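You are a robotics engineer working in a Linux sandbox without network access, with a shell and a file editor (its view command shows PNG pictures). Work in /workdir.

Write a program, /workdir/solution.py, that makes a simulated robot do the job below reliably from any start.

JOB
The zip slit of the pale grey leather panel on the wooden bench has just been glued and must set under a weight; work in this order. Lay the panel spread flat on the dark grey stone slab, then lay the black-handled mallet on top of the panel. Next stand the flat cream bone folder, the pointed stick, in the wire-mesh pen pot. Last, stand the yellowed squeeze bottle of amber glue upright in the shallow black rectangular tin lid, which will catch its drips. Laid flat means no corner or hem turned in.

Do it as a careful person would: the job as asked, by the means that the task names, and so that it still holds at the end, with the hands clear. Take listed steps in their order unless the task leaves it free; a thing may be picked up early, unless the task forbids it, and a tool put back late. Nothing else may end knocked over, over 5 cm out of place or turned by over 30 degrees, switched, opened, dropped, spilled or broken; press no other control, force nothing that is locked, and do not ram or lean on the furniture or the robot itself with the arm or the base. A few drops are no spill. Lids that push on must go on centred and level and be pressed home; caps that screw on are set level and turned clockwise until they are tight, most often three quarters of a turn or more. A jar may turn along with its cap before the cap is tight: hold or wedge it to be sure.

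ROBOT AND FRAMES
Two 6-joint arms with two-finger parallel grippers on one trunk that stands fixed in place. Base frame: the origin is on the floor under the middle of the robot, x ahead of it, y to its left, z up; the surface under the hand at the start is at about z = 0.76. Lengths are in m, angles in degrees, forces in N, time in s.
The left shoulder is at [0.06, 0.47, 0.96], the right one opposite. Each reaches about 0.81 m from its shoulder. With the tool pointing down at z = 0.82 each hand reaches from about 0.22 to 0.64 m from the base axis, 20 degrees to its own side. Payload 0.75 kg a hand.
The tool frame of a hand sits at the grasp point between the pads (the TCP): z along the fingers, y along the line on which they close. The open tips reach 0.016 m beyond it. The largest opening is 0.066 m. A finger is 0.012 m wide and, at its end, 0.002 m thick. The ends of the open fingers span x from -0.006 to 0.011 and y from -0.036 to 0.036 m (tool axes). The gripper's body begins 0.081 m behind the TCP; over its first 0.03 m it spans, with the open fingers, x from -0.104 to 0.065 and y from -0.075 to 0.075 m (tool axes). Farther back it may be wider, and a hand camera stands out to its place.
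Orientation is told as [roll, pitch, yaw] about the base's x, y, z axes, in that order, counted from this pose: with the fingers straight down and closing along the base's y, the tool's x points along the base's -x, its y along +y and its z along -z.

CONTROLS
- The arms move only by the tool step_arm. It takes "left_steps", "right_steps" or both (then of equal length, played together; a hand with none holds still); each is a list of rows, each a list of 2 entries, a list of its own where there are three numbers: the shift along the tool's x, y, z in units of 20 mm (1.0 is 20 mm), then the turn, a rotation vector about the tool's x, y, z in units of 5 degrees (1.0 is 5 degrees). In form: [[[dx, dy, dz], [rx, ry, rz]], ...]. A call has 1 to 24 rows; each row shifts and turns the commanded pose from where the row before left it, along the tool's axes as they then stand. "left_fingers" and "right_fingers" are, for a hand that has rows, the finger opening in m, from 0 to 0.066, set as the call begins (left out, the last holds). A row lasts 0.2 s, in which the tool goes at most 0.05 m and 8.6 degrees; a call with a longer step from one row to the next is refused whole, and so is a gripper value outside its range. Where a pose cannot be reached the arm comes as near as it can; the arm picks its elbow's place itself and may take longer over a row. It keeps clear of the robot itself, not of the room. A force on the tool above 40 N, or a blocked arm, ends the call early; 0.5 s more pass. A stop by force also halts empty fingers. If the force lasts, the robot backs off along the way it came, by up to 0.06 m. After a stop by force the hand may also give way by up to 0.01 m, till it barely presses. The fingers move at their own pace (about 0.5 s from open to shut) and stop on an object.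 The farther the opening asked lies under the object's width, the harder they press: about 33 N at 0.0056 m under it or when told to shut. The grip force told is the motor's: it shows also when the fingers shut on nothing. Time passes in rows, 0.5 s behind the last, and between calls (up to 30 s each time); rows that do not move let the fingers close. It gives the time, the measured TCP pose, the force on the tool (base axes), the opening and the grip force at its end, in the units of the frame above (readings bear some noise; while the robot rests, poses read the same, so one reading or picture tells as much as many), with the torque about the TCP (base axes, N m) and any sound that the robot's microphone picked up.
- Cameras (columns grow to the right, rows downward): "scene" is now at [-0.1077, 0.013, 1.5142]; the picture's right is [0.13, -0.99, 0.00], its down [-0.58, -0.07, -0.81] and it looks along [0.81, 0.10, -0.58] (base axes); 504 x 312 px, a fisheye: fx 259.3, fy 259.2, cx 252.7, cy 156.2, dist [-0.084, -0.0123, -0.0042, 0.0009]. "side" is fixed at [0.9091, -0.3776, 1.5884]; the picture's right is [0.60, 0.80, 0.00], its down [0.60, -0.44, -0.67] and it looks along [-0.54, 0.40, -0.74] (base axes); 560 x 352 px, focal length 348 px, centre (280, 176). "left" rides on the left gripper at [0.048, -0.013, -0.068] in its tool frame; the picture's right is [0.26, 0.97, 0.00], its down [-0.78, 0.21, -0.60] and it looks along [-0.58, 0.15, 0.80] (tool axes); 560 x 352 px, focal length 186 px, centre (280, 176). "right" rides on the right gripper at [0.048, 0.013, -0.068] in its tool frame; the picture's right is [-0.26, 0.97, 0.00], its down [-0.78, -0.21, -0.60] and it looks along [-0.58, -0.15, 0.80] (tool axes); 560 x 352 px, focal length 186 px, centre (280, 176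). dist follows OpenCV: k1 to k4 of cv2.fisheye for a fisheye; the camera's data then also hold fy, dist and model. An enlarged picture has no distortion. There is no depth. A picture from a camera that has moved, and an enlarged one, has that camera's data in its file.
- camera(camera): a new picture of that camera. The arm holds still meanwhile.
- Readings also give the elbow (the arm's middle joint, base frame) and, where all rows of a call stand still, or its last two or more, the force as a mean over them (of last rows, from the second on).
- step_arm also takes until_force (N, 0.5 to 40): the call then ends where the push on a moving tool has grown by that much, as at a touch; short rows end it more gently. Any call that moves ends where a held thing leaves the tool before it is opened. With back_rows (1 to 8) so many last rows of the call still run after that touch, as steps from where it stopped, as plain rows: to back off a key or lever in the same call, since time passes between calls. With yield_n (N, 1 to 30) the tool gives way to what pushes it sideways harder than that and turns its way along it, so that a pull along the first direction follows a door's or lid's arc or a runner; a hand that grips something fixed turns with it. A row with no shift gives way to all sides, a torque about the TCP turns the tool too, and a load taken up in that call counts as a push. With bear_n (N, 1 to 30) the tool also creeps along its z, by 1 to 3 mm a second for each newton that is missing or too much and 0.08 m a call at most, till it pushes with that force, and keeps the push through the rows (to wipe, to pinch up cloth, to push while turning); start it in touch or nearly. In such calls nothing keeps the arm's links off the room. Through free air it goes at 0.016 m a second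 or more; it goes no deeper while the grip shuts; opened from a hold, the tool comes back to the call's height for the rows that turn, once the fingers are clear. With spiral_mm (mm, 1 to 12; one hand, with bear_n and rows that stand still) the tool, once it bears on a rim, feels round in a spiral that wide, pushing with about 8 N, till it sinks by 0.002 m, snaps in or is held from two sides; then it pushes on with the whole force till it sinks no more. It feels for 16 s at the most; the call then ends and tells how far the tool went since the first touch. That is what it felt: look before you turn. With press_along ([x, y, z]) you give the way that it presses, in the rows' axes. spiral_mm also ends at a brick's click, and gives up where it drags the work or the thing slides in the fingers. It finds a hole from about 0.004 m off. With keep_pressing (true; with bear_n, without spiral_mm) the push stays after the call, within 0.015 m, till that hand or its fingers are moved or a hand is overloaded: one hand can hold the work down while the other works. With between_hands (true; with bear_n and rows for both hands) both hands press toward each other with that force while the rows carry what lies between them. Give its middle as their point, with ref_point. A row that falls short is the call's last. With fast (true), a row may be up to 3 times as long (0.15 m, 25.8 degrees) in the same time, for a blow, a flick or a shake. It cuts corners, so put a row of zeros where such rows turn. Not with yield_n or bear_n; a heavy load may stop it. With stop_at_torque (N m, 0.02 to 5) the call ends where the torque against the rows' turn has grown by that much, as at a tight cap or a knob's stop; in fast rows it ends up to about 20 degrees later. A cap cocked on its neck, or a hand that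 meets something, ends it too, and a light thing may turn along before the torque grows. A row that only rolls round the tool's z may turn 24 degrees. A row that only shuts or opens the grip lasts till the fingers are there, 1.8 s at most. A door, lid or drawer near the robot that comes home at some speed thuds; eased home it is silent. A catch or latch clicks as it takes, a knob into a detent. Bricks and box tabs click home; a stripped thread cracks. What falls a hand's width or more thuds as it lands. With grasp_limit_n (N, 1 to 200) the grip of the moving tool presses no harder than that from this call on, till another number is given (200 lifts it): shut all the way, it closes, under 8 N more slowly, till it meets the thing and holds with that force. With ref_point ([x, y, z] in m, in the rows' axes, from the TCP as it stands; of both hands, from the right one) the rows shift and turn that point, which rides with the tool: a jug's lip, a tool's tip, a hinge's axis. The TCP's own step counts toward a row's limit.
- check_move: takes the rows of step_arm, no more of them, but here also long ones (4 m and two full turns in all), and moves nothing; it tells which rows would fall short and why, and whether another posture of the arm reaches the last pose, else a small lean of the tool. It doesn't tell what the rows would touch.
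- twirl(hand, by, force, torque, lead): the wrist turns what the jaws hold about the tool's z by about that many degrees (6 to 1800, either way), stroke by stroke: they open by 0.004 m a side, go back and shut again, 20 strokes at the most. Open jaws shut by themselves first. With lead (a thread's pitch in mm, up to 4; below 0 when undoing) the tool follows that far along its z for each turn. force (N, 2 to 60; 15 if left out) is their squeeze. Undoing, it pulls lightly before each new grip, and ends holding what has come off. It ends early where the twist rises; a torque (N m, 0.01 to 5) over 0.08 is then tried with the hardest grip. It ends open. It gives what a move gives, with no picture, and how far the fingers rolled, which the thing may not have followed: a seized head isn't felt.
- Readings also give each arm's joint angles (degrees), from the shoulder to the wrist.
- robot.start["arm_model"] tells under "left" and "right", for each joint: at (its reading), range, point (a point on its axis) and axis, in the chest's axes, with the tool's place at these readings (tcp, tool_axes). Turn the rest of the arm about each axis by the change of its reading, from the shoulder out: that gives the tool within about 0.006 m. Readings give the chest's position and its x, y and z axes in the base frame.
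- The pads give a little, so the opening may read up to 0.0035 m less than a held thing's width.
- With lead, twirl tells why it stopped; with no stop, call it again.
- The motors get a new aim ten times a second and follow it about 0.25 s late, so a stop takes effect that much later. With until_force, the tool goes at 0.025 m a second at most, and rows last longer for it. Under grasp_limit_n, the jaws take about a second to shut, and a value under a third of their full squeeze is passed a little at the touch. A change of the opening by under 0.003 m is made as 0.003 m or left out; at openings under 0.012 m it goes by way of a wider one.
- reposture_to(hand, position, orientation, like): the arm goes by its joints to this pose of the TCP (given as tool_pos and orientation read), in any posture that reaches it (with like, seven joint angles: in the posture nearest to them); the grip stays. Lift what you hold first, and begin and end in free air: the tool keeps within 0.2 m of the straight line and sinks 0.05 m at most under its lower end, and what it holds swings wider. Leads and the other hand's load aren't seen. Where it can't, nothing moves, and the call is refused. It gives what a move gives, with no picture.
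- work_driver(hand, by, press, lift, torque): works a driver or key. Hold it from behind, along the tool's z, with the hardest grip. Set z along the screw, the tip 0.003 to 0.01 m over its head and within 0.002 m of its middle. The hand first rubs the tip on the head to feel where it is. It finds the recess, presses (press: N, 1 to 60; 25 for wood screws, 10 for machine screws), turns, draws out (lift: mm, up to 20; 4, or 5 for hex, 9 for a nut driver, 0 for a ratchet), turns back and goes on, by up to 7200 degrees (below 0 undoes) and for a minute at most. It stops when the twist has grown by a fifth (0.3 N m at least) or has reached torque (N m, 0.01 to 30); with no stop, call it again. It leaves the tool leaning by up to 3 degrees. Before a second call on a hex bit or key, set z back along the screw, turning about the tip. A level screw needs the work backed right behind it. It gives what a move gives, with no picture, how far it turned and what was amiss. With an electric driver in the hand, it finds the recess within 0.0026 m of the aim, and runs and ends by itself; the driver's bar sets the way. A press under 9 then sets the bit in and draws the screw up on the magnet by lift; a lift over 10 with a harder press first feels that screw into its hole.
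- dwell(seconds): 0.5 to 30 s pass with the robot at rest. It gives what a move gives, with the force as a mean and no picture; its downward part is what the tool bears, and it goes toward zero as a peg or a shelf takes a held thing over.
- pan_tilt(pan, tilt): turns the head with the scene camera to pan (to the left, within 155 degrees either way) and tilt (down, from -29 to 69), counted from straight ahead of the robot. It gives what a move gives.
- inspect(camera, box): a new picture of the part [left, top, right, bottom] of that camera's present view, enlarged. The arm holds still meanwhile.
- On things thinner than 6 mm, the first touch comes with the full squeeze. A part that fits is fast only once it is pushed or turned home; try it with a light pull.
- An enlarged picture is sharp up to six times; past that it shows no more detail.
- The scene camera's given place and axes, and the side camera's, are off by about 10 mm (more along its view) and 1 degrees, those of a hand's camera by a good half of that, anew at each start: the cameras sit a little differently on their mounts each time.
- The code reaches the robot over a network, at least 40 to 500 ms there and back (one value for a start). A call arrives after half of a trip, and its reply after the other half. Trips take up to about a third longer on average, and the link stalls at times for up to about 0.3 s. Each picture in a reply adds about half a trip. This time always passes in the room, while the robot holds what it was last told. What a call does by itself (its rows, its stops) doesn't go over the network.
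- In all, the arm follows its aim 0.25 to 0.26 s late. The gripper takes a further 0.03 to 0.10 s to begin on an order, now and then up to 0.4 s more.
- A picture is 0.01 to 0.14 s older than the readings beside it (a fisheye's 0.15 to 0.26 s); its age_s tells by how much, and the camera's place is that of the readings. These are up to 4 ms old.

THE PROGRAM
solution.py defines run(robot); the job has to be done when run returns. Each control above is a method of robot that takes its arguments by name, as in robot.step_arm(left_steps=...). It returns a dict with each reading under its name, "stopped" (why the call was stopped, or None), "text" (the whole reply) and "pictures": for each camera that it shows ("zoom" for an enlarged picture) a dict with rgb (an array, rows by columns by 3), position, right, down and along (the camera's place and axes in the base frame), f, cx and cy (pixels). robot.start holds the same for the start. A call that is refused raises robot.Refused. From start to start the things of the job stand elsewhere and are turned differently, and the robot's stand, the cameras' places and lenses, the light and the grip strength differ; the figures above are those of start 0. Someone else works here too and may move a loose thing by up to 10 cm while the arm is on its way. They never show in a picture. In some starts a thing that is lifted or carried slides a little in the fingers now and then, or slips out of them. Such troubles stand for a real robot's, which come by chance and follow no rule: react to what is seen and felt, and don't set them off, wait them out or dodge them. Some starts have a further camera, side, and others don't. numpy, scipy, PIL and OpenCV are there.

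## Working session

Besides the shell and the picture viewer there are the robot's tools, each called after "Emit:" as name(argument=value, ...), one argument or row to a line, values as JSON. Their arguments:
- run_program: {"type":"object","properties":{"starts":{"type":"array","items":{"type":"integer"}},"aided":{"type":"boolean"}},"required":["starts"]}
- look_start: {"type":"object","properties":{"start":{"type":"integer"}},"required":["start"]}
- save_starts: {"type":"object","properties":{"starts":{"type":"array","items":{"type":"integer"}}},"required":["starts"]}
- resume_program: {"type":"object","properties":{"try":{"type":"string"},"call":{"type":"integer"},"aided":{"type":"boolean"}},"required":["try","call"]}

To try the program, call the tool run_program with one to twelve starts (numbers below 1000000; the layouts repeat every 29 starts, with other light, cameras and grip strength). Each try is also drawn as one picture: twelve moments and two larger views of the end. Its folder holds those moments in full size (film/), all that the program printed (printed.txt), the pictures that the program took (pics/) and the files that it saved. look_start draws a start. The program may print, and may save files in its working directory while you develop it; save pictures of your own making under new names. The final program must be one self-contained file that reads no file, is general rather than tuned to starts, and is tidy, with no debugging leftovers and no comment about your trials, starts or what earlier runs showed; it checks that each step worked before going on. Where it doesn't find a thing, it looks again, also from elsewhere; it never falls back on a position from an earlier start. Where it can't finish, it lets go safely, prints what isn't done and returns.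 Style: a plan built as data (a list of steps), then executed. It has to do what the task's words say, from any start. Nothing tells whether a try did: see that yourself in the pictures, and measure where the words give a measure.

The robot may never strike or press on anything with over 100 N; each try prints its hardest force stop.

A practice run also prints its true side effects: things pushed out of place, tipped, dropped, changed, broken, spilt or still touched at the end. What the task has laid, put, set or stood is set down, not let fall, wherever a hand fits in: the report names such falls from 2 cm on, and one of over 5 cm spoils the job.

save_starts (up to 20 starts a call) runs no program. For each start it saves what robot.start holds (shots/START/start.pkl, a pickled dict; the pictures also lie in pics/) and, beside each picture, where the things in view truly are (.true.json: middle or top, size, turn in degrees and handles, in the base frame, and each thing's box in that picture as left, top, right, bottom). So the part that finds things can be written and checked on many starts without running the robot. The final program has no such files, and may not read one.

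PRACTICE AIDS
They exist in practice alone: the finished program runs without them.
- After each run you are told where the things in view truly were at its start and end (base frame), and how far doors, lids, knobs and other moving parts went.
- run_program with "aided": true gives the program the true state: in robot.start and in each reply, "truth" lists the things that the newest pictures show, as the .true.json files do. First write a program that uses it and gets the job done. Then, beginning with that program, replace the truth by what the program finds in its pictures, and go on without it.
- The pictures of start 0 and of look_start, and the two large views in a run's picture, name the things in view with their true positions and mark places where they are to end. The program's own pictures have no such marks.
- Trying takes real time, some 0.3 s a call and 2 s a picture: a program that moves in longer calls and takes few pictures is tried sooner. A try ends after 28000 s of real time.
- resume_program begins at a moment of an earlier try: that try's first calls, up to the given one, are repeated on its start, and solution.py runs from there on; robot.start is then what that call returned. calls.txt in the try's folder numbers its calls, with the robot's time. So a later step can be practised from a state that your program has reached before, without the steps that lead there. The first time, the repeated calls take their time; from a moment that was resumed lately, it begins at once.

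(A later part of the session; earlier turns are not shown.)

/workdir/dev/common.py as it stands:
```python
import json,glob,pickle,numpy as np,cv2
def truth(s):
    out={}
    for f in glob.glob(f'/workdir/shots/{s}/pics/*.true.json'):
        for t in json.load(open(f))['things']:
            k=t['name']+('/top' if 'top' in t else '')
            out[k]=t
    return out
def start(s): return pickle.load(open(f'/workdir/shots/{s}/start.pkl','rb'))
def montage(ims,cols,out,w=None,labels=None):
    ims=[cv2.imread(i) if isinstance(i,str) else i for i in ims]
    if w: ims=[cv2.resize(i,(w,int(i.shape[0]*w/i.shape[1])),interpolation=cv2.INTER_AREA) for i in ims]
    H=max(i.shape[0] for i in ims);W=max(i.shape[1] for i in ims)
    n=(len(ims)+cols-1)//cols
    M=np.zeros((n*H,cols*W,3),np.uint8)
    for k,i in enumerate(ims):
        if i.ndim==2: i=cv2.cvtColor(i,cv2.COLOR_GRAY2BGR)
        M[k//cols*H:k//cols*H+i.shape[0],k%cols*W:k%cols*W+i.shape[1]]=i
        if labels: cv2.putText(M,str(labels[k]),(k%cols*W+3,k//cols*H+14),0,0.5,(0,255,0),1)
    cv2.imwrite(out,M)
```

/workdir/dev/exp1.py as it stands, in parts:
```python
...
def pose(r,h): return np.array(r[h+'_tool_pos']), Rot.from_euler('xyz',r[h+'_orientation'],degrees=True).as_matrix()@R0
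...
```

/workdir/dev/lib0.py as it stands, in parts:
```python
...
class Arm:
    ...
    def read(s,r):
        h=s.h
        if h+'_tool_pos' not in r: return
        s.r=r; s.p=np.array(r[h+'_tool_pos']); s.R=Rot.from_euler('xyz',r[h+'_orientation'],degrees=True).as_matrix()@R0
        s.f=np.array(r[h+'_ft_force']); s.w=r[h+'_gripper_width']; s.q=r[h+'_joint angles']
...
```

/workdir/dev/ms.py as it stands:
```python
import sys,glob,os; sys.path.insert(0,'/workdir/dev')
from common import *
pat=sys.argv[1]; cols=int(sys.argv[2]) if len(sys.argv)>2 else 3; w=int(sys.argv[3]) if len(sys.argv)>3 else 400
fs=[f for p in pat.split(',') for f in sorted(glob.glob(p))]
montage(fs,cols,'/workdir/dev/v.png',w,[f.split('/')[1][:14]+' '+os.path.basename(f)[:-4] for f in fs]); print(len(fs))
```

```bash
mkdir -p /workdir/src; cd /workdir/src; cat > 10_core.py <<'E'
import cv2
import numpy as np
from scipy.optimize import least_squares
from scipy.spatial.transform import Rotation

BENCH_Z = 0.76
UP = np.array([0.0, 0.0, 1.0])
FINGERS_DOWN = np.diag([-1.0, 1.0, -1.0])
FULL_OPEN = 0.066
TIP_REACH = 0.016
STILL = [[0.0, 0.0, 0.0], [0.0, 0.0, 0.0]]


class Failed(Exception):
    """A step did not work."""


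# ---------------------------------------------------------------- geometry

def vec(*values):
    return np.array(values, float)


def unit(v):
    return v / np.linalg.norm(v)


def heading(degrees):
    return vec(np.cos(np.radians(degrees)), np.sin(np.radians(degrees)), 0)


def bearing(v):
    return float(np.degrees(np.arctan2(v[1], v[0])))


def wrap(degrees, period=360):
    return (degrees + period / 2) % period - period / 2


def rot_x(degrees):
    c, s, _ = heading(degrees)
    return np.array([[1, 0, 0], [0, c, -s], [0, s, c]])


def rot_y(degrees):
    c, s, _ = heading(degrees)
    return np.array([[c, 0, s], [0, 1, 0], [-s, 0, c]])


def rot_z(degrees):
    c, s, _ = heading(degrees)
    return np.array([[c, -s, 0], [s, c, 0], [0, 0, 1]])


def rot_about(turn):
    return Rotation.from_rotvec(turn, degrees=True).as_matrix()


def turn_of(matrix):
    return Rotation.from_matrix(matrix).as_rotvec(degrees=True)


class Pose:
    """A place p and axes R (as columns)."""

    def __init__(self, p, R=None):
        self.p = np.array(p, float)
        self.R = np.eye(3) if R is None else R

    def __mul__(self, other):
        return Pose(self.p + self.R @ other.p, self.R @ other.R)

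    def inverse(self):
        return Pose(-self.R.T @ self.p, self.R.T)

    def apply(self, points):
        return np.asarray(points, float) @ self.R.T + self.p

    def shifted(self, shift):
        return Pose(self.p + shift, self.R)

    def at_height(self, z):
        return Pose([self.p[0], self.p[1], z], self.R)

    def toward(self, other, share):
        turn = turn_of(self.R.T @ other.R)
        return Pose(self.p + share * (other.p - self.p), self.R @ rot_about(share * turn))

    def gap(self, other):
        """Distance (m) and angle (degrees) to another pose."""
        return np.linalg.norm(other.p - self.p), np.linalg.norm(turn_of(self.R.T @ other.R))


# ---------------------------------------------------------------- arms

class Linkage:
    """Closed-form kinematics of one arm: waist, shoulder, elbow and a three-joint wrist."""

    MOVING = [0, 1, 3, 4, 5, 6]

    def __init__(self, model, chest):
        points = np.array(model["point"]) + chest
        mirror = np.sign(model["axis"][0][2])
        self.signs = vec(mirror, 1, 1, mirror, 1, mirror)
        self.limits = np.array(model["range"])[self.MOVING]
        self.shoulder = points[1]
        upper = points[3] - points[1]
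        self.upper = np.linalg.norm(upper)
        self.fore = np.linalg.norm(points[5] - points[3])
        self.hand = np.linalg.norm(np.array(model["tcp"]) + chest - points[5])
        outward = upper @ heading(mirror * model["at"][0])
        self.crook = np.degrees(np.arctan2(outward, upper[2])) - model["at"][1]

    def forward(self, q):
        waist = rot_z(q[0])
        fore = waist @ rot_y(q[1] + q[2])
        R = fore @ rot_z(q[3]) @ rot_y(q[4]) @ rot_z(q[5])
        elbow = self.shoulder + self.upper * (waist @ rot_y(q[1] + self.crook))[:, 2]
        return Pose(elbow + self.fore * fore[:, 2] + self.hand * R[:, 2], R)

    def inverse(self, pose):
        """Joint angles with the elbow up, or None beyond the arm's length."""
        wrist = pose.p - self.hand * pose.R[:, 2] - self.shoulder
        cosine = (wrist @ wrist - self.upper ** 2 - self.fore ** 2) / (2 * self.upper * self.fore)
        if abs(cosine) > 1:
            return None
        bend = np.arccos(cosine)
        lean = np.arctan2(np.hypot(wrist[0], wrist[1]), wrist[2])
        lean -= np.arctan2(self.fore * np.sin(bend), self.upper + self.fore * cosine)
        waist = bearing(wrist)
        M = (rot_z(waist) @ rot_y(np.degrees(lean + bend))).T @ pose.R
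        return vec(waist, np.degrees(lean) - self.crook, np.degrees(bend) + self.crook,
                   bearing(M[:, 2]), np.degrees(np.arccos(np.clip(M[2, 2], -1, 1))),
                   bearing([-M[2, 0], M[2, 1]]))
E
cat > ../dev/fit2.py <<'E'
exec(open('/workdir/src/10_core.py').read())
import sys; sys.path.insert(0,'/workdir/dev')
from common import *
np.set_printoptions(precision=2,suppress=True,linewidth=200)
st=start(3)
K={h:Linkage(st['arm_model'][h],st['chest position']) for h in('left','right')}
for h,k in K.items():
    P=Pose(st[h+'_tool_pos'],Rotation.from_euler('xyz',st[h+'_orientation'],degrees=True).as_matrix()@FINGERS_DOWN)
    print(k.upper,k.fore,k.hand,k.crook,k.inverse(P)*k.signs,st[h+'_joint angles'],k.forward(k.inverse(P)).gap(P))
ps=vec(-0.12,0,1.49)
def mk(s,x,y,z,yaw,pitch,roll): return Pose([x,y*s,z],rot_y(pitch)@rot_x(roll*s)@rot_z(yaw*s)@FINGERS_DOWN)
def hit(o,d): return (o+d*((0.76-o[2])/d[:,2:3]))
G=np.array([(x,y,0.76) for x in np.arange(.27,.85,.05) for y in np.arange(-.55,.55,.05)])
def jac(f,n): 
    f0=f(np.zeros(n)); return np.array([(f(np.eye(n)[i]*1e-3)-f0)*1e3 for i in range(n)]).T
def info(ps6):
    I=np.zeros((30,30))
    for h,s,o in(('left',1,6),('right',-1,18)):
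        P=mk(s,*ps6); q=K[h].inverse(P)
        if q is None or q[4]<35 or q[4]>118 or abs(q[5])>160 or abs(q[3])>70 or q[2]<35: return None
        cp=vec(.048,-.013*s,-.068); A=np.array([[.26*s,.97,0],[-.78,.21*s,-.6],[-.58,.15*s,.8]])
        d=P.inverse().apply(G)-cp; c=d@A.T; uv=c[:,:2]/c[:,2:]*186
        cw=P.apply(cp)
        ok=(c[:,2]>0)&(abs(uv[:,0])<270)&(uv[:,1]>-170)&((uv[:,1]<-30)|(abs(uv[:,0])<50))&(np.linalg.norm((G-cw)[:,:2],axis=1)<1.5*(cw[2]-.76))
        if ok.sum()<40: return None
        def f(x):
            y=x[o:o+12]; T=K[h].forward(q+y[:6])
            return ((hit(T.apply(cp+y[6:9]/1000),d[ok]@(T.R@rot_about(y[9:])).T)-hit(ps+x[:3]/1000,(G[ok]-ps)@rot_about(x[3:6]).T))[:,:2]*1000).ravel()
        Jm=jac(f,30); Jn=Jm[:,o+6:o+12]*np.array([.2,.2,.2,.04,.04,.04])
        C=np.eye(len(Jm))*0.5**2+Jn@Jn.T
        I+=Jm.T@np.linalg.solve(C,Jm)
    return I
pri=np.array([10]*3+[1]*3+([2,1,1,4,1.5,4]+[5]*3+[.6]*3)*2)
W=[mk(1,x,y,0.78,0,p,0) for x,y,p in((.3,.3,0),(.35,0,0),(.6,.15,-30),(.5,.3,0))]
Jw=jac(lambda x:np.concatenate([K['left'].forward(K['left'].inverse(P)+x[6:12]).p-hit(ps+x[:3]/1000,(P.p-ps)[None]@rot_about(x[3:6]).T)[0] for P in W])*1000,30)
def score(Is):
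    C=np.linalg.inv(sum(Is)+np.diag(1/pri**2)); return np.sqrt(np.diag(Jw@C@Jw.T)),np.sqrt(np.diag(C))
rng=np.random.default_rng(0); cand=[]
while len(cand)<300:
    p=(rng.choice([.3,.35,.4,.45,.5]),rng.choice([.17,.25,.33]),.99,rng.choice([-150,-90,-45,0,45,80]),rng.choice([-30,-15,0,15,25]),rng.choice([-30,-15,0,15,25]))
    if np.hypot(p[4],p[5])>36: continue
    I=info(p)
    if I is not None: cand.append((tuple(map(float,p)),I))
for n in (3,4,5,6):
    sel=list(range(n))
    for it in range(3):
        for k in range(n):
            sel[k]=min(range(len(cand)),key=lambda j:(score([cand[i][1] for i in sel[:k]+[j]+sel[k+1:]])[0]**2).sum())
    a,b=score([cand[i][1] for i in sel]); print(n,[cand[i][0] for i in sel],a,b[:18])
E
python3 ../dev/fit2.py
```

```text
0.3057972203928609 0.3000134830303464 0.19971747544969617 11.219442204425137 [59.61  8.93 72.02 -0.1  99.81 59.6 ] [59.6, 8.9, 0.0, 72.0, 0.0, 99.8, 59.5] (np.float64(2.237726045655905e-16), np.float64(1.5138949040424517e-14))
0.3058655260077539 0.29995194615137943 0.1997162737485358 11.231815198283154 [51.58 15.12 75.05  0.02 90.61 51.58] [51.6, 15.1, 0.0, 75.1, 0.0, 90.5, 51.5] (np.float64(5.551115123125783e-17), np.float64(7.599289950774163e-15))
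3 [(0.5, 0.17, 0.99, 45.0, 15.0, -30.0), (0.4, 0.33, 0.99, -150.0, -30.0, 0.0), (0.3, 0.17, 0.99, 0.0, -30.0, 15.0)] [0.24 0.3  0.16 0.37 0.23 0.31 0.23 0.27 0.33 0.2  0.26 0.26] [0.73 0.57 0.8  0.02 0.02 0.04 0.05 0.06 0.09 0.03 0.05 0.59 0.31 0.53 0.43 0.03 0.03 0.59]
4 [(0.5, 0.17, 0.99, -150.0, 15.0, -15.0), (0.5, 0.33, 0.99, -150.0, -30.0, 15.0), (0.4, 0.33, 0.99, 0.0, 15.0, -30.0), (0.3, 0.17, 0.99, 0.0, -30.0, 0.0)] [0.19 0.24 0.14 0.25 0.16 0.27 0.19 0.22 0.29 0.17 0.19 0.23] [0.45 0.41 0.49 0.02 0.02 0.03 0.04 0.06 0.07 0.02 0.04 0.59 0.23 0.53 0.26 0.03 0.03 0.59]
5 [(0.5, 0.33, 0.99, -150.0, 0.0, -30.0), (0.45, 0.17, 0.99, -150.0, -30.0, 15.0), (0.5, 0.17, 0.99, 45.0, 15.0, -30.0), (0.5, 0.33, 0.99, 45.0, -15.0, 25.0), (0.3, 0.17, 0.99, 0.0, -30.0, 0.0)] [0.19 0.21 0.12 0.24 0.15 0.23 0.16 0.17 0.25 0.15 0.16 0.2 ] [0.43 0.42 0.45 0.02 0.01 0.03 0.03 0.05 0.07 0.02 0.04 0.59 0.21 0.52 0.24 0.02 0.03 0.59]
6 [(0.5, 0.33, 0.99, -150.0, 0.0, -30.0), (0.5, 0.17, 0.99, 45.0, 15.0, -30.0), (0.5, 0.17, 0.99, -150.0, -30.0, 15.0), (0.3, 0.33, 0.99, 45.0, -15.0, -30.0), (0.3, 0.17, 0.99, -90.0, 15.0, 25.0), (0.5, 0.17, 0.99, 45.0, -15.0, 25.0)] [0.17 0.18 0.11 0.21 0.15 0.21 0.16 0.16 0.23 0.15 0.14 0.18] [0.37 0.35 0.41 0.02 0.01 0.02 0.03 0.04 0.06 0.02 0.03 0.59 0.2  0.51 0.22 0.02 0.02 0.59]
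```

```bash
cd /workdir/src; cat > 20_arm.py <<'E'


class Arm:
    """One arm, commanded in true poses: its joint offsets are taken out of the readings."""

    def __init__(self, robot, side):
        self.robot, self.side = robot, side
        self.sign = 1 if side == "left" else -1
        self.linkage = Linkage(robot.start["arm_model"][side], robot.start["chest position"])
        self.offsets = np.zeros(6)
        self.mount_error = np.zeros(6)
        self.note(robot.start)

    def note(self, reply):
        def reading(name):
            return reply[f"{self.side}_{name}"]

        angles = Rotation.from_euler("xyz", reading("orientation"), degrees=True)
        self.read = Pose(reading("tool_pos"), angles.as_matrix() @ FINGERS_DOWN)
        self.read_joints = self.linkage.inverse(self.read)
        if self.read_joints is None:
            told = np.array(reading("joint angles"))
            self.read_joints = told[Linkage.MOVING] * self.linkage.signs
        self.opening = reading("gripper_width")
        self.squeeze = reading("grip_force")
        self.force = np.array(reading("ft_force"))
        self.reply = reply

    @property
    def pose(self):
        return self.linkage.forward(self.read_joints + self.offsets)

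    def joints_for(self, pose):
        """Joint readings that give this pose, or None if it is out of range."""
        q = self.linkage.inverse(pose)
        if q is None:
            return None
        q = q - self.offsets
        low, high = self.linkage.limits.T
        return q if np.all((q > low + 2) & (q < high - 2)) and q[2] > 20 and q[4] > 8 else None

    def line(self, start, goal, step=0.04, turn=7.0):
        """Poses along the straight way from start to goal, or None if the arm can't follow."""
        short = turn_of(start.R.T @ goal.R)
        angle = np.linalg.norm(short)
        ways = [short] if angle < 30 else [short, short * (angle - 360) / angle]
        for way in ways:
            count = int(np.ceil(max(start.gap(goal)[0] / step, np.linalg.norm(way) / turn, 1)))
            poses = [Pose(start.p + s * (goal.p - start.p), start.R @ rot_about(s * way))
                     for s in np.linspace(0, 1, count + 1)[1:]]
            joints = [self.joints_for(pose) for pose in poses]
            if all(q is not None for q in joints) and np.all(abs(np.diff(joints, axis=0)) < 45):
                return poses
        return None

    def rows_through(self, poses):
        rows, last = [], self.read
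        for pose in poses:
            aim = self.linkage.forward(self.linkage.inverse(pose) - self.offsets)
            change = last.inverse() * aim
            rows.append([(change.p / 0.02).tolist(), (turn_of(change.R) / 5).tolist()])
            last = aim
        return rows

    def play(self, rows, opening=None, **options):
        """Runs the rows; gives the reason if they were stopped."""
        if opening is not None:
            options[f"{self.side}_fingers"] = opening
        for first in range(0, len(rows), 24):
            options[f"{self.side}_steps"] = rows[first:first + 24]
            reply = self.robot.step_arm(**options)
            self.note(reply)
            if reply["stopped"]:
                return reply["stopped"]
        return None

    def move(self, goal, step=0.04, turn=7.0, **options):
        poses = self.line(self.pose, goal, step, turn)
        if poses is None:
            raise Failed(f"the {self.side} hand cannot reach {goal.p.round(3)}")
        return self.play(self.rows_through(poses), **options)

    def settle(self, goal, within=0.0015):
        """Works off the error that the joints' friction leaves."""
        for _ in range(4):
            distance, angle = self.pose.gap(goal)
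            if distance < within and angle < 0.8:
                break
            self.move(goal)

    def fingers(self, opening, **options):
        return self.play([STILL] * 4, opening, **options)


def move_both(arms, goals):
    lines = [arm.line(arm.pose, goal) for arm, goal in zip(arms, goals)]
    rows = [arm.rows_through(line) for arm, line in zip(arms, lines)]
    count = max(map(len, rows))
    rows = [r + [STILL] * (count - len(r)) for r in rows]
    for first in range(0, count, 24):
        reply = arms[0].robot.step_arm(
            **{f"{arm.side}_steps": r[first:first + 24] for arm, r in zip(arms, rows)})
        for arm in arms:
            arm.note(reply)
E
cat > 30_cam.py <<'E'


# ---------------------------------------------------------------- cameras

class View:
    """A picture with the pose of its pinhole camera."""

    def __init__(self, picture):
        self.rgb = picture["rgb"]
        self.told = Pose(picture["position"], Rotation.from_matrix(np.column_stack(
            [picture["right"], picture["down"], picture["along"]])).as_matrix())
        self.pose = self.told
        f = picture["f"]
        self.K = np.array([[f, 0, picture["cx"]], [0, f, picture["cy"]], [0, 0, 1]])

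    def project(self, points):
        local = (np.asarray(points) - self.pose.p) @ self.pose.R
        return local[..., :2] / np.maximum(local[..., 2:], 1e-3) * self.K[0, 0] + self.K[:2, 2]

    def rays(self, pixels):
        """Directions of these pixels in the camera's own axes."""
        flat = (np.asarray(pixels, float) - self.K[:2, 2]) / self.K[0, 0]
        return np.concatenate([flat, np.ones_like(flat[..., :1])], axis=-1)

    def on_plane(self, pixels, z):
        return hit_plane(self.pose, self.rays(pixels), z)


def hit_plane(camera, rays, z):
    ways = rays @ camera.R.T
    return camera.p + ways * (z - camera.p[2]) / ways[..., 2:]


def nudged(pose, error):
    """The pose shifted by error[:3] (mm) and turned by error[3:] (degrees) in its own axes."""
    return pose * Pose(error[:3] / 1000, rot_about(error[3:]))


class Grid:
    """The raster of a top view of the bench, 1 mm a cell; rows run along x, columns along y."""

    ORIGIN = vec(0.15, -0.65)
    CELL = 0.001
    SHAPE = (800, 1300)

    @classmethod
    def places(cls, cells, z=BENCH_Z):
        xy = np.asarray(cells, float)[..., ::-1] * cls.CELL + cls.ORIGIN
        return np.concatenate([xy, np.full_like(xy[..., :1], z)], axis=-1)

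    @classmethod
    def cells(cls, places):
        return ((np.asarray(places)[..., :2] - cls.ORIGIN) / cls.CELL)[..., ::-1]

    @classmethod
    def warp(cls, view, image, z=BENCH_Z):
        corner = vec(*cls.ORIGIN, z) - view.pose.p
        to_picture = view.K @ view.pose.R.T @ np.column_stack(
            [[0, cls.CELL, 0], [cls.CELL, 0, 0], corner])
        return cv2.warpPerspective(image, to_picture, cls.SHAPE[::-1],
                                   flags=cv2.INTER_LINEAR | cv2.WARP_INVERSE_MAP)

    @classmethod
    def mosaic(cls, views):
        total = np.zeros(cls.SHAPE + (3,), np.float32)
        weights = np.full(cls.SHAPE + (1,), 1e-6, np.float32)
        for view in views:
            ramps = [np.minimum(np.arange(n), np.arange(n)[::-1]) for n in view.rgb.shape[:2]]
            weight = cls.warp(view, np.minimum.outer(*ramps).astype(np.float32))[..., None]
            total += weight * cls.warp(view, view.rgb)
            weights += weight
        return total / weights


class Eyes:
    """Takes pictures and gives them their cameras' true poses."""

    def __init__(self, robot):
        self.robot = robot
        self.head_error = np.zeros(6)
        self.turn_head(0, 50)

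    def turn_head(self, pan, tilt):
        self.robot.pan_tilt(pan=pan, tilt=tilt)
        self.robot.dwell(seconds=0.5)
        self.fisheye = self.robot.camera(camera="scene")["pictures"]["scene"]

    def head(self, place, radius):
        """An enlarged picture from the head of what lies within radius of a place."""
        lens = self.fisheye
        x, y, z = View(lens).pose.inverse().apply(place)
        angle = np.arctan2(np.hypot(x, y), z)
        bent = angle * np.polyval([*lens["dist"][::-1], 1], angle ** 2)
        middle = vec(lens["cx"], lens["cy"]) + lens["f"] * bent * unit(vec(x, y) + 1e-9)
        half = max(lens["f"] * radius / np.linalg.norm([x, y, z]), 36)
        middle = np.clip(middle, half, vec(*lens["rgb"].shape[1::-1]) - half)
        box = [int(round(v)) for v in (*(middle - half), *(middle + half))]
        view = View(self.robot.inspect(camera="scene", box=box)["pictures"]["zoom"])
        view.pose = nudged(view.told, self.head_error)
        return view

    def survey(self):
        """Enlarged pictures that together cover the part of the bench within reach."""
        spots = [(0.32, y) for y in (-0.42, -0.14, 0.14, 0.42)]
        spots += [(0.64, y) for y in (-0.46, -0.15, 0.15, 0.46)]
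        return [self.head(vec(x, y, BENCH_Z), 0.18) for x, y in spots]

    def hand(self, arm):
        view = View(self.robot.camera(camera=arm.side)["pictures"][arm.side])
        view.mount, view.joints = arm.read.inverse() * view.told, arm.read_joints
        view.pose = arm.pose * nudged(view.mount, arm.mount_error)
        return view


# ---------------------------------------------------------------- self-calibration

def bare_wood(rgb):
    logs = np.log(cv2.GaussianBlur(rgb.astype(np.float32), (0, 0), 1.0) + 8)
    red, green, blue = np.moveaxis(logs, 2, 0)
    warm, tint = red - blue, green - (red + blue) / 2
    likely = (warm > 0.25) & (red > 4.3)
    if not likely.any():
        return likely
    warm0, tint0, red0 = (np.median(v[likely]) for v in (warm, tint, red))
    return (abs(warm - warm0) < 0.3 * warm0) & (abs(tint - tint0) < 0.07) & (red > red0 - 0.6)


def wood_grain(top_view):
    """The fine pattern of the bare bench in a top view, and where it is seen."""
    seen = cv2.erode(bare_wood(top_view).astype(np.float32), np.ones((7, 7), np.uint8))
    grey = np.log(top_view.astype(np.float32).mean(axis=2) + 10) * seen

    def smooth(sigma):
        weight = np.maximum(cv2.GaussianBlur(seen, (0, 0), sigma), 1e-3)
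        return cv2.GaussianBlur(grey, (0, 0), sigma) / weight

    grain = (smooth(1.3) - smooth(4)) * seen
    scale = 1.3 * abs(grain).sum() / (seen.sum() + 1) + 1e-9
    return np.clip(grain / scale, -2.5, 2.5).astype(np.float32), seen


def match_grain(view, reference):
    """Pixels of a hand's picture and the cells of the head's top view with the same grain."""
    half = 20
    for search, slack in ((70, 3.0), (10, 1.5)):
        grain, seen = wood_grain(Grid.warp(view, view.rgb))
        below = Grid.cells(view.pose.p)
        reach = 1.5 * (view.pose.p[2] - BENCH_Z) / Grid.CELL
        pairs = []
        for row in range(half, Grid.SHAPE[0] - half, 30):
            for col in range(half, Grid.SHAPE[1] - half, 30):
                window = np.s_[row - half:row + half + 1, col - half:col + half + 1]
                if np.hypot(*(below - (col, row))) > reach or seen[window].mean() < 0.7:
                    continue
                top, left = max(row - half - search, 0), max(col - half - search, 0)
                around = reference[top:row + half + search + 1, left:col + half + search + 1]
                score = cv2.matchTemplate(around, grain[window], cv2.TM_CCORR)
                _, peak, _, (x, y) = cv2.minMaxLoc(score)
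                inside = 0 < x < score.shape[1] - 1 and 0 < y < score.shape[0] - 1
                if inside and peak > 0.2 * np.sum(grain[window] ** 2):
                    pairs.append((col, row, left + half + x + peak_shift(*score[y, x - 1:x + 2]),
                                  top + half + y + peak_shift(*score[y - 1:y + 2, x])))
        if len(pairs) < 15:
            return None
        own, found = np.hsplit(np.array(pairs, float), 2)
        agree = cv2.findHomography(own, found, cv2.RANSAC, slack, maxIters=5000)[1].ravel() > 0
        if agree.sum() < 15:
            return None
        pixels, places = view.project(Grid.places(own[agree])), Grid.places(found[agree])
        rays = view.rays(pixels)
        fit = least_squares(
            lambda e: 1000 * (hit_plane(nudged(view.pose, e), rays, BENCH_Z) - places).ravel(),
            np.zeros(6), loss="soft_l1")
        view.pose = nudged(view.pose, fit.x)
    return rays, places


def peak_shift(before, at, after):
    return 0.5 * (before - after) / np.minimum(before + after - 2 * at, -1e-9)


def rest_pose(arm):
    return Pose([0.25, 0.5 * arm.sign, 1.05], FINGERS_DOWN)


# x, y (to the hand's own side), yaw, pitch and roll of the poses from which the hands look
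CALIBRATION_POSES = [(0.40, 0.33, 0, 15, -30), (0.30, 0.18, 0, -30, 0), (0.50, 0.18, 45, 15, -30),
                     (0.48, 0.21, -120, 15, -15), (0.45, 0.30, -120, -30, 15)]


def calibrate(arms, eyes):
    """Finds joint offsets and camera errors that make all cameras agree on the bench's grain."""
    move_both(arms, [rest_pose(arm) for arm in arms])
    views = eyes.survey()
    head = views[0]
    reference, _ = wood_grain(Grid.mosaic(views))
    sightings = []
    for x, y, yaw, pitch, roll in CALIBRATION_POSES:
        move_both(arms, [Pose([x, y * arm.sign, 1.0], rot_y(pitch) @ rot_x(roll * arm.sign)
                              @ rot_z(yaw * arm.sign) @ FINGERS_DOWN) for arm in arms])
        move_both(arms, [arm.pose for arm in arms])
        for index, arm in enumerate(arms):
            view = eyes.hand(arm)
            match = match_grain(view, reference)
            if match:
                sightings.append((index, view, match[0], head.pose.inverse().apply(match[1])))
    move_both(arms, [rest_pose(arm) for arm in arms])

    spread = vec(10, 10, 15, 1, 1, 1, *[2, 1, 1, 4, 1.5, 4, 5, 5, 5, 0.6, 0.6, 0.6] * 2)

    def misfit(errors):
        head_error, *others = errors.reshape(5, 6)
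        parts = [errors / spread]
        for index, view, rays, head_rays in sightings:
            tool = arms[index].linkage.forward(view.joints + others[2 * index])
            camera = tool * nudged(view.mount, others[2 * index + 1])
            apart = (hit_plane(camera, rays, BENCH_Z)
                     - hit_plane(nudged(head.told, head_error), head_rays, BENCH_Z))
            parts.append(1000 * apart[:, :2].ravel())
        return np.concatenate(parts)

    fit = least_squares(misfit, np.zeros(30), x_scale=spread)
    fit = least_squares(misfit, fit.x, x_scale=spread, loss="soft_l1")
    eyes.head_error, *others = fit.x.reshape(5, 6)
    for index, arm in enumerate(arms):
        arm.offsets, arm.mount_error = others[2 * index:2 * index + 2]
    print("calibration", [len(s[2]) for s in sightings], np.sqrt(np.mean(fit.fun ** 2)), fit.x.round(2).tolist())  # DEV
    return fit.x
E
cat > ../dev/devlib.py <<'E'

import pickle, time, os
np.set_printoptions(precision=4,suppress=True,linewidth=200)
N=[0]
def things(r): return {t['name']:t for t in r['truth'] if 'centre' in t}
def snap(robot,P,name,half=50,c=None):
    c=c or SIDE[0]; u,v=View(c).project(np.array(P,float)); H,W=c['rgb'].shape[:2]
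    u=np.clip(u,half,W-half); v=np.clip(v,half*.63,H-half*.63)
    r=robot.inspect(camera='side',box=[int(u-half),int(v-half*.62),int(u+half),int(v+half*.62)])
    save(r['pictures']['zoom']['rgb'],name); return r
def save(rgb,name):
    N[0]+=1; cv2.imwrite('s%02d_%s.png'%(N[0],name),np.ascontiguousarray(rgb[:,:,::-1]))
SIDE=[None]
def show(a,t=''):
    P=a.pose; print(t,a.side[0],a.reply['time'],P.p,Rotation.from_matrix(P.R@FINGERS_DOWN).as_euler('xyz',degrees=True).round(1),'F',a.force,'w',a.opening,a.squeeze,(a.reply['stopped'] or '')[:90],[l for l in a.reply['text'].split('\n') if not l.startswith(('left','right','chest','head','time','stopped'))])
def setup(robot,key):
    arms=[Arm(robot,'left'),Arm(robot,'right')]; eyes=Eyes(robot); SIDE[0]=robot.start['pictures'].get('side')
    f='/workdir/dev/cal/%s.npy'%('_'.join(map(str,robot.start['left_tool_pos'])))
    if os.path.exists(f):
        x=np.load(f).reshape(5,6); eyes.head_error=x[0]
        for i,a in enumerate(arms): a.offsets,a.mount_error=x[1+2*i:3+2*i]
        move_both(arms,[rest_pose(a) for a in arms])
    else:
        t=time.time(); x=calibrate(arms,eyes); print('wall',time.time()-t); np.save(os.path.basename(f),x)
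    return arms,eyes
def panel(r):
    P=things(r).get('bag panel in work')
    if P is None: return None
    o=np.array(P['own_corners']); return np.array(P['centre']),bearing(o[2]+o[3]-o[0]-o[1]),P['top_z'],P['lies_open'],o[:,2]
E
mkdir -p ../dev/cal; cat > ../dev/exp4.py <<'E'
def run(robot):
    (L,a),eyes=setup(robot,0)
    for (dx,dy,dyaw,w,F) in [(0,0,0,0.066,4),(0,0,0,0.066,12),(0,0.06,0,0.06,8),(-0.01,0.08,90,0.06,8),(0,0,0,0.066,25)]:
        c,yaw=panel(snap(robot,[.33,-.27,.76],'before'))[:2]
        print('---',dx,dy,dyaw,w,F,c,yaw)
        g=Pose(c+rot_z(yaw)@vec(dx,dy,0),rot_z(yaw+dyaw)@FINGERS_DOWN)
        a.move(g.at_height(0.83),opening=w); a.move(g.at_height(0.79)); a.settle(g.at_height(0.79)); show(a,'above')
        a.move(g.at_height(0.779),step=0.004); show(a,'near')
        a.play([STILL]*5,bear_n=F); show(a,'bear')
        a.play([STILL]*6,0.0,bear_n=F); show(a,'shut')
        print(panel(snap(robot,g.p,'shut')))
        a.move(g.at_height(0.83),step=0.01); show(a,'lift')
        print(panel(snap(robot,g.p+[0,0,.03],'lift')))
        if a.opening>0.0005:
            a.move(g.at_height(0.785),step=0.01)
        a.fingers(0.06); a.move(g.at_height(0.86),step=0.02)
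E
cd ..; cat src/10_core.py src/20_arm.py src/30_cam.py dev/devlib.py dev/exp4.py > solution.py
```

```text
(no output)
```

Emit:
run_program(
  starts=[11],
  aided=true,
)

```text
start 11: the program ran to its end; ended at 124 s after 102 calls; force stops 0; side effects: none; picture: runs/006_start11/film.png
truly, at the start (base frame, m): bag panel in work middle [0.33, -0.267, 0.761], its own corners [[0.241, -0.184, 0.761], [0.272, -0.373, 0.762], [0.403, -0.352, 0.761], [0.372, -0.163, 0.761]], 100% lying open; granite slab top [0.36, -0.015, 0.789], turned -83.0 degrees; two-faced mallet middle [0.686, -0.239, 0.772], turned 35.0 degrees; blunt bone folder middle [0.316, 0.165, 0.763], turned 8.0 degrees; pen pot top [0.5, 0.283, 0.764], turned 132.0 degrees; used glue bottle middle [0.579, 0.033, 0.819], turned -105.0 degrees; ink pad lid top [0.5, -0.32, 0.764], turned 5.0 degrees; granite slab middle [0.36, -0.015, 0.775], turned -83.0 degrees; nozzle cap of the used glue bottle middle [0.579, 0.033, 0.898], turned -105.0 degrees; pen pot middle [0.5, 0.283, 0.809], turned 132.0 degrees; lift-off lid of the ink pad middle [0.5, -0.32, 0.765], turned 5.0 degrees
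truly, at the end (base frame, m): bag panel in work middle [0.334, -0.224, 0.762], its own corners [[0.257, -0.137, 0.762], [0.27, -0.324, 0.761], [0.401, -0.313, 0.762], [0.377, -0.123, 0.761]], 100% lying open; granite slab top [0.36, -0.015, 0.789], turned -83.0 degrees; two-faced mallet middle [0.686, -0.239, 0.772], turned 35.0 degrees; blunt bone folder middle [0.316, 0.165, 0.763], turned 8.0 degrees; pen pot top [0.5, 0.283, 0.764], turned 132.0 degrees; used glue bottle middle [0.579, 0.033, 0.819], turned -105.0 degrees; ink pad lid top [0.5, -0.32, 0.764], turned 5.0 degrees; lift-off lid of the ink pad middle [0.5, -0.32, 0.765], turned 5.0 degrees; granite slab middle [0.36, -0.015, 0.775], turned -83.0 degrees; nozzle cap of the used glue bottle middle [0.579, 0.033, 0.898], turned -105.0 degrees; pen pot middle [0.5, 0.283, 0.809], turned 132.0 degrees
.1] F [-0.5 -2.1 16.2] w 0.0 23.9  []
(array([ 0.325, -0.24 ,  0.761]), 9.605204155012931, 0.762, 1.0, array([0.761, 0.761, 0.761, 0.761]))
lift r 64.5 [ 0.3189 -0.2736  0.8141] [-1.2  2.4  9.9] F [-0.3 -2.  -8.7] w 0.0 24.5  []
(array([ 0.321, -0.244,  0.761]), 7.178840456613234, 0.762, 1.0, array([0.761, 0.761, 0.761, 0.761]))
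--- 0 0.06 0 0.06 8 [ 0.321 -0.244  0.761] 7.178840456613234
above r 73.6 [ 0.3126 -0.1849  0.789 ] [-0.1  0.2  7.6] F [-0.1 -0.4  2.1] w 0.0601 0.0  []
near r 74.9 [ 0.3144 -0.1841  0.7804] [ 0.1 -0.2  7.6] F [-1.2  0.   5.5] w 0.0601 0.0  []
bear r 77.0 [ 0.316  -0.1822  0.7769] [ 0.4 -0.8  7.2] F [-3.8 -3.  13.6] w 0.0598 0.0  []
shut r 80.3 [ 0.3172 -0.1821  0.7769] [ 0.7 -0.9  7. ] F [-0.7 -2.  13.2] w 0.0022 32.9  []
(array([ 0.322, -0.221,  0.762]), 4.151285266421693, 0.784, 0.99, array([0.762, 0.761, 0.761, 0.763]))
lift r 82.3 [ 0.3075 -0.1919  0.8117] [-1.9  1.9  6.9] F [-0.3 -1.5 -8.3] w 0.0022 33.3  []
(array([ 0.308, -0.228,  0.777]), 4.744899205456513, 0.813, 0.91, array([0.774, 0.761, 0.773, 0.811]))
--- -0.01 0.08 90 0.06 8 [ 0.319 -0.224  0.762] 3.6844140006602966
above r 93.3 [ 0.3033 -0.1447  0.789 ] [ 0.  -0.1 94. ] F [ 0.3 -1.7  2.5] w 0.0601 0.1  []
near r 94.6 [ 0.3028 -0.1451  0.7795] [ 0.1  0.4 93.5] F [-1.5 -3.1  4.7] w 0.0601 0.0  []
bear r 96.2 [ 0.3035 -0.1438  0.7768] [-0.2  0.1 93.7] F [ 0.1 -1.1 16.1] w 0.0605 0.9  []
shut r 99.3 [ 0.3027 -0.1423  0.7767] [-0.2 -0.3 93.8] F [-1.2 -1.9 12.6] w 0.0081 33.4  []
(array([ 0.321, -0.219,  0.763]), 3.6084688525663484, 0.781, 0.94, array([0.763, 0.762, 0.761, 0.761]))
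lift r 101.3 [ 0.2979 -0.1506  0.8117] [ 1.5  2.  93.8] F [-2.   0.1 -8.9] w 0.0077 31.9  []
(array([ 0.312, -0.226,  0.777]), 0.0, 0.809, 0.92, array([0.771, 0.761, 0.76 , 0.761]))
--- 0 0 0 0.066 25 [ 0.322 -0.228  0.762] -0.22646435234118453
above r 111.6 [ 0.3229 -0.2278  0.7899] [-0.  -0.1 -0.6] F [1.9 1.4 4.8] w 0.0657 0.1  []
near r 112.8 [ 0.3212 -0.2289  0.7792] [-0.2  0.2 -0.3] F [2.5 1.5 6. ] w 0.0657 0.0  []
bear r 114.5 [ 0.3242 -0.2261  0.7767] [ 0.6 -0.7 -0.4] F [-3.4 -5.6 35.8] w 0.066 0.2  []
shut r 117.3 [ 0.3263 -0.2212  0.7768] [ 1.8 -1.4  0.3] F [-2.6 -2.7 31. ] w 0.0031 27.6  []
(array([ 0.334, -0.211,  0.772]), 15.117167654587167, 0.828, 0.8, array([0.765, 0.763, 0.827, 0.762]))
lift r 119.3 [ 0.3105 -0.2371  0.8028] [-3.2  3.1 -0.2] F [-1.9 -0.9 -9.1] w 0.0025 24.3  []
(array([ 0.319, -0.229,  0.78 ]), 17.72323661688632, 0.834, 0.77, array([0.76 , 0.761, 0.834, 0.789]))
```

```bash
cd /workdir; cp runs/006_start11/*.npy dev/cal/; head -17 runs/006_start11/printed.txt; python3 dev/ms.py 'runs/006_start11/s*shut.png,runs/006_start11/s*lift.png' 5 340
```

```text
calibration [175, 164, 138, 102, 189, 209, 82, 72, 164, 226] 0.455772198776415 [0.59, 4.8, 7.38, -0.14, -0.07, -0.63, 1.09, -0.11, -0.22, -3.6, 0.06, -0.85, 4.94, -1.74, -1.51, -0.14, 0.06, -0.38, 1.49, 0.34, -0.28, -4.28, -0.66, -5.51, 6.11, 1.12, -2.48, -0.32, -0.22, -0.62]
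wall 42.6448175907135
--- 0 0 0 0.066 4 [ 0.33  -0.267  0.761] 9.107334312254403
above r 44.0 [ 0.3293 -0.268   0.7884] [-0.5  0.3  8.9] F [ 8.7  5.2 -7.1] w 0.066 0.0  []
near r 45.2 [ 0.3341 -0.2631  0.7881] [ 0.7 -1.4  9.3] F [3.4 1.6 3.4] w 0.066 0.0  []
bear r 46.9 [ 0.3344 -0.262   0.7809] [ 1.  -1.6  9.2] F [2.  1.8 5.9] w 0.066 0.0  []
shut r 49.1 [ 0.3352 -0.2613  0.7771] [ 1.2 -2.   9.4] F [-0.2 -2.9 13.6] w 0.0 26.0  []
(array([ 0.331, -0.266,  0.761]), 9.107334312254403, 0.762, 1.0, array([0.761, 0.761, 0.761, 0.761]))
lift r 51.1 [ 0.3219 -0.2717  0.8167] [-1.1  2.   9.1] F [-0.4 -0.6 -9.7] w 0.0 25.7  []
(array([ 0.327, -0.269,  0.761]), 9.99545613398765, 0.762, 1.0, array([0.761, 0.761, 0.761, 0.761]))
--- 0 0 0 0.066 12 [ 0.327 -0.269  0.761] 9.99545613398765
above r 57.0 [ 0.3267 -0.2681  0.7906] [-0.1  0.   9.9] F [-0.3 -1.2  5.2] w 0.066 0.1  []
near r 58.2 [ 0.3267 -0.2671  0.7788] [ 0.1 -0.  10. ] F [0.6 2.4 4. ] w 0.066 0.0  []
bear r 59.8 [ 0.3286 -0.2658  0.7768] [ 0.4 -0.6 10. ] F [-1.7  2.1 13.8] w 0.066 0.0  []
shut r 62.3 [ 0.3301 -0.2671  0.7768] [ 0.5 -0.8 10.1] F [-0.5 -2.1 16.2] w 0.0 23.9  []
(array([ 0.325, -0.24 ,  0.761]), 9.605204155012931, 0.762, 1.0, array([0.761, 0.761, 0.761, 0.761]))
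lift r 64.5 [ 0.3189 -0.2736  0.8141] [-1.2  2.4  9.9] F [-0.3 -2.  -8.7] w 0.0 24.5  []
10
```

View /workdir/dev/v.png

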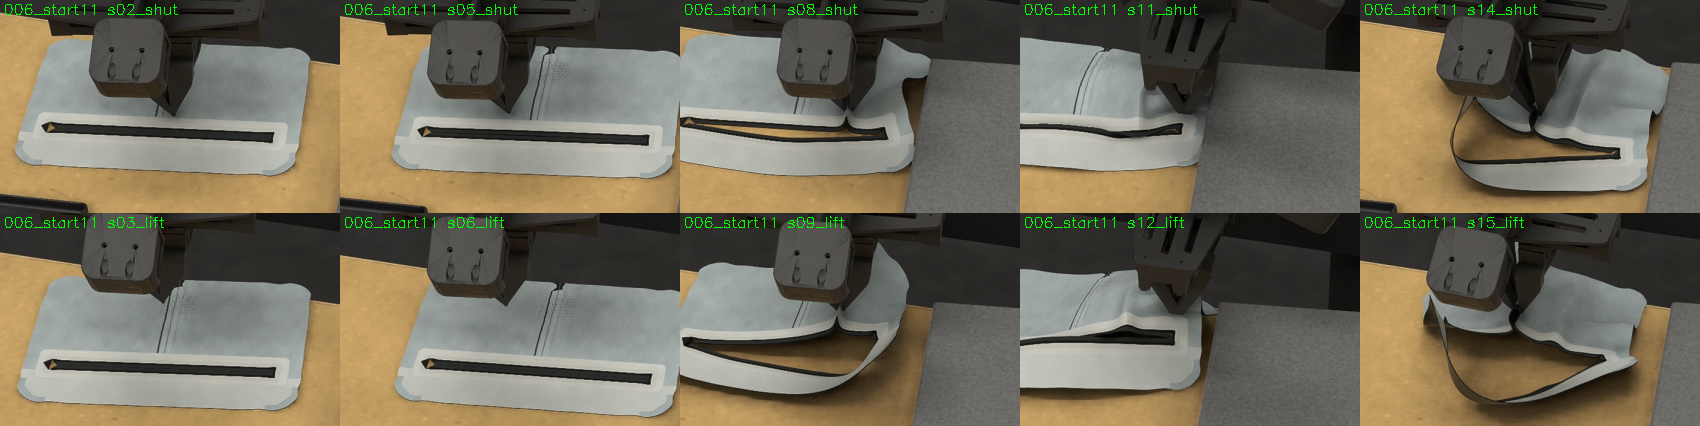

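```bash
cd /workdir; cat > dev/exp5.py <<'E'
def pinch(robot,a,g,w,F,z0):
    a.move(g.at_height(z0+0.10),opening=w); a.move(g.at_height(z0+0.06)); a.move(g.at_height(z0+0.03),step=0.015)
    a.move(g.at_height(z0+0.018),step=0.004); show(a,'near')
    a.play([STILL]*5,bear_n=F); show(a,'bear')
    a.play([STILL]*6,0.0,bear_n=F); show(a,'shut')
def run(robot):
    (L,a),eyes=setup(robot,0)
    S=things(robot.start)['granite slab']; c0,yaw0=panel(robot.start)[:2]
    goal=Pose([*S['centre'][:2],0.79],rot_z(wrap(S['yaw']-10,90)+10)); home=Pose([*c0[:2],0.76],rot_z(yaw0))
    for (dx,dy,dyaw,w,F,z0,G,hh) in [(-0.02,0.082,90,0.05,10,0.76,goal,0.17),(-0.052,0,0,0.05,10,0.79,home,0.14)]:
        c,yaw=panel(snap(robot,c0,'before'))[:2]
        print('---',dx,dy,dyaw,w,F,c,yaw,'goal',G.p,bearing(G.R[:,0]))
        rel=Pose([dx,dy,0],rot_z(dyaw)@FINGERS_DOWN)
        g=Pose(c,rot_z(yaw))*rel
        pinch(robot,a,g,w,F,z0)
        print(panel(snap(robot,g.p,'shut')))
        for h in (0.08,hh+0.03):
            a.move(g.at_height(z0+h),step=0.015); show(a,'lift')
            print(panel(snap(robot,(c+a.pose.p)/2,'lift',70)))
        save(eyes.head((c+a.pose.p)/2,0.15).rgb,'hang')
        t=G*rel
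        back=-unit(G.R@vec(dx*(dy==0),dy,0))
        a.move(t.shifted(back*0.06+UP*hh),step=0.02); show(a,'over')
        print(panel(snap(robot,G.p+UP*.05,'over',70)))
        a.move(t.shifted(back*0.03+UP*0.04),step=0.012); show(a,'low')
        print(panel(snap(robot,G.p,'low')))
        a.move(t.shifted(UP*0.022),step=0.01); show(a,'down')
        print(panel(snap(robot,G.p,'down')))
        a.fingers(0.06); a.move(t.shifted(UP*0.12),step=0.02)
        print(panel(snap(robot,G.p,'end')))
E
cat src/10_core.py src/20_arm.py src/30_cam.py dev/devlib.py dev/exp5.py > solution.py
```

```text
(no output)
```

Emit:
run_program(
  starts=[11],
  aided=true,
)

```text
start 11: the program crashed; ended at 32 s after 24 calls; force stops 0; side effects: none; picture: runs/007_start11/film.png
truly, at the start (base frame, m): bag panel in work middle [0.33, -0.267, 0.761], its own corners [[0.241, -0.184, 0.761], [0.272, -0.373, 0.762], [0.403, -0.352, 0.761], [0.372, -0.163, 0.761]], 100% lying open; granite slab top [0.36, -0.015, 0.789], turned -83.0 degrees; two-faced mallet middle [0.686, -0.239, 0.772], turned 35.0 degrees; blunt bone folder middle [0.316, 0.165, 0.763], turned 8.0 degrees; pen pot top [0.5, 0.283, 0.764], turned 132.0 degrees; used glue bottle middle [0.579, 0.033, 0.819], turned -105.0 degrees; ink pad lid top [0.5, -0.32, 0.764], turned 5.0 degrees; granite slab middle [0.36, -0.015, 0.775], turned -83.0 degrees; nozzle cap of the used glue bottle middle [0.579, 0.033, 0.898], turned -105.0 degrees; pen pot middle [0.5, 0.283, 0.809], turned 132.0 degrees; lift-off lid of the ink pad middle [0.5, -0.32, 0.765], turned 5.0 degrees
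truly, at the end (base frame, m): bag panel in work middle [0.345, -0.27, 0.761], its own corners [[0.262, -0.181, 0.761], [0.279, -0.372, 0.761], [0.411, -0.36, 0.761], [0.394, -0.169, 0.761]], 100% lying open; granite slab top [0.36, -0.015, 0.789], turned -83.0 degrees; two-faced mallet middle [0.686, -0.239, 0.772], turned 35.0 degrees; blunt bone folder middle [0.316, 0.165, 0.763], turned 8.0 degrees; pen pot top [0.5, 0.283, 0.764], turned 132.0 degrees; used glue bottle middle [0.579, 0.033, 0.819], turned -105.0 degrees; ink pad lid top [0.5, -0.32, 0.764], turned 5.0 degrees; granite slab middle [0.36, -0.015, 0.775], turned -83.0 degrees; nozzle cap of the used glue bottle middle [0.579, 0.033, 0.898], turned -105.0 degrees; pen pot middle [0.5, 0.283, 0.809], turned 132.0 degrees; pad of work tickets middle [0.68, 0.235, 0.763], turned -84.0 degrees; lift-off lid of the ink pad middle [0.5, -0.32, 0.765], turned 5.0 degrees
--- -0.02 0.082 90 0.05 10 [ 0.33  -0.267  0.761] 9.107334312254403 goal [ 0.36  -0.015  0.79 ] 7.0
near r 12.9 [ 0.2966 -0.1887  0.7771] [-0.3 -0.3 99.3] F [2.1 2.5 8.3] w 0.0499 0.1  []
bear r 14.6 [ 0.297  -0.1884  0.777 ] [-0.5 -0.4 99.4] F [-0.1 -1.6 15.1] w 0.0505 1.4  []
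shut r 17.1 [ 0.2971 -0.1879  0.7768] [-0.5 -0.6 99.1] F [-1.  -0.4 13.5] w 0.0 25.9  []
(array([ 0.345, -0.268,  0.761]), 3.4682292589171397, 0.762, 1.0, array([0.761, 0.761, 0.761, 0.761]))
lift r 18.9 [ 0.2926 -0.1966  0.8228] [ 2.1  1.7 99.2] F [-1.5  0.7 -8.8] w 0.0 25.4  []
(array([ 0.345, -0.27 ,  0.761]), 5.1944289077348005, 0.762, 1.0, array([0.761, 0.761, 0.761, 0.761]))
lift r 21.8 [ 0.2964 -0.1884  0.9585] [ 0.   0.3 98.9] F [ 0.4 -0.2 -7.2] w 0.0 26.3  []
(array([ 0.345, -0.27 ,  0.761]), 5.1944289077348005, 0.762, 1.0, array([0.761, 0.761, 0.761, 0.761]))
over r 24.9 [0.3372 0.0032 0.9769] [-1.3 -1.2 97.1] F [-11.8 -21.1  -6.9] w 0.0 25.5  []
(array([ 0.345, -0.27 ,  0.761]), 5.1944289077348005, 0.762, 1.0, array([0.761, 0.761, 0.761, 0.761]))
low r 28.5 [0.335  0.0339 0.8302] [-0.   0.2 97. ] F [-12.4 -22.2   2. ] w 0.0 26.1  []
(array([ 0.345, -0.27 ,  0.761]), 5.1944289077348005, 0.762, 1.0, array([0.761, 0.761, 0.761, 0.761]))
down r 30.1 [0.3303 0.0657 0.8128] [-0.2 -0.  96.8] F [-11.2 -21.9   0.7] w 0.0 25.6  []
(array([ 0.345, -0.27 ,  0.761]), 5.1944289077348005, 0.762, 1.0, array([0.761, 0.761, 0.761, 0.761]))
Traceback (most recent call last):
  File "solution.py", line 524, in run
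    a.fingers(0.06); a.move(t.shifted(UP*0.12),step=0.02)
                     ~~~~~~^^^^^^^^^^^^^^^^^^^^^^^^^^^^^^
  File "solution.py", line 214, in move
    raise Failed(f"the {self.side} hand cannot reach {goal.p.round(3)}")
<run_path>.Failed: the right hand cannot reach [0.33  0.064 0.91 ]
```

```bash
cd /workdir; head -17 runs/007_start11/printed.txt; python3 dev/ms.py 'runs/007_start11/s0[2-9]*.png,runs/007_start11/s1[1-9]*.png' 4 380
```

```text
--- -0.02 0.082 90 0.05 10 [ 0.33  -0.267  0.761] 9.107334312254403 goal [ 0.36  -0.015  0.79 ] 7.0
near r 12.9 [ 0.2966 -0.1887  0.7771] [-0.3 -0.3 99.3] F [2.1 2.5 8.3] w 0.0499 0.1  []
bear r 14.6 [ 0.297  -0.1884  0.777 ] [-0.5 -0.4 99.4] F [-0.1 -1.6 15.1] w 0.0505 1.4  []
shut r 17.1 [ 0.2971 -0.1879  0.7768] [-0.5 -0.6 99.1] F [-1.  -0.4 13.5] w 0.0 25.9  []
(array([ 0.345, -0.268,  0.761]), 3.4682292589171397, 0.762, 1.0, array([0.761, 0.761, 0.761, 0.761]))
lift r 18.9 [ 0.2926 -0.1966  0.8228] [ 2.1  1.7 99.2] F [-1.5  0.7 -8.8] w 0.0 25.4  []
(array([ 0.345, -0.27 ,  0.761]), 5.1944289077348005, 0.762, 1.0, array([0.761, 0.761, 0.761, 0.761]))
lift r 21.8 [ 0.2964 -0.1884  0.9585] [ 0.   0.3 98.9] F [ 0.4 -0.2 -7.2] w 0.0 26.3  []
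(array([ 0.345, -0.27 ,  0.761]), 5.1944289077348005, 0.762, 1.0, array([0.761, 0.761, 0.761, 0.761]))
over r 24.9 [0.3372 0.0032 0.9769] [-1.3 -1.2 97.1] F [-11.8 -21.1  -6.9] w 0.0 25.5  []
(array([ 0.345, -0.27 ,  0.761]), 5.1944289077348005, 0.762, 1.0, array([0.761, 0.761, 0.761, 0.761]))
low r 28.5 [0.335  0.0339 0.8302] [-0.   0.2 97. ] F [-12.4 -22.2   2. ] w 0.0 26.1  []
(array([ 0.345, -0.27 ,  0.761]), 5.1944289077348005, 0.762, 1.0, array([0.761, 0.761, 0.761, 0.761]))
down r 30.1 [0.3303 0.0657 0.8128] [-0.2 -0.  96.8] F [-11.2 -21.9   0.7] w 0.0 25.6  []
(array([ 0.345, -0.27 ,  0.761]), 5.1944289077348005, 0.762, 1.0, array([0.761, 0.761, 0.761, 0.761]))
Traceback (most recent call last):
7
```

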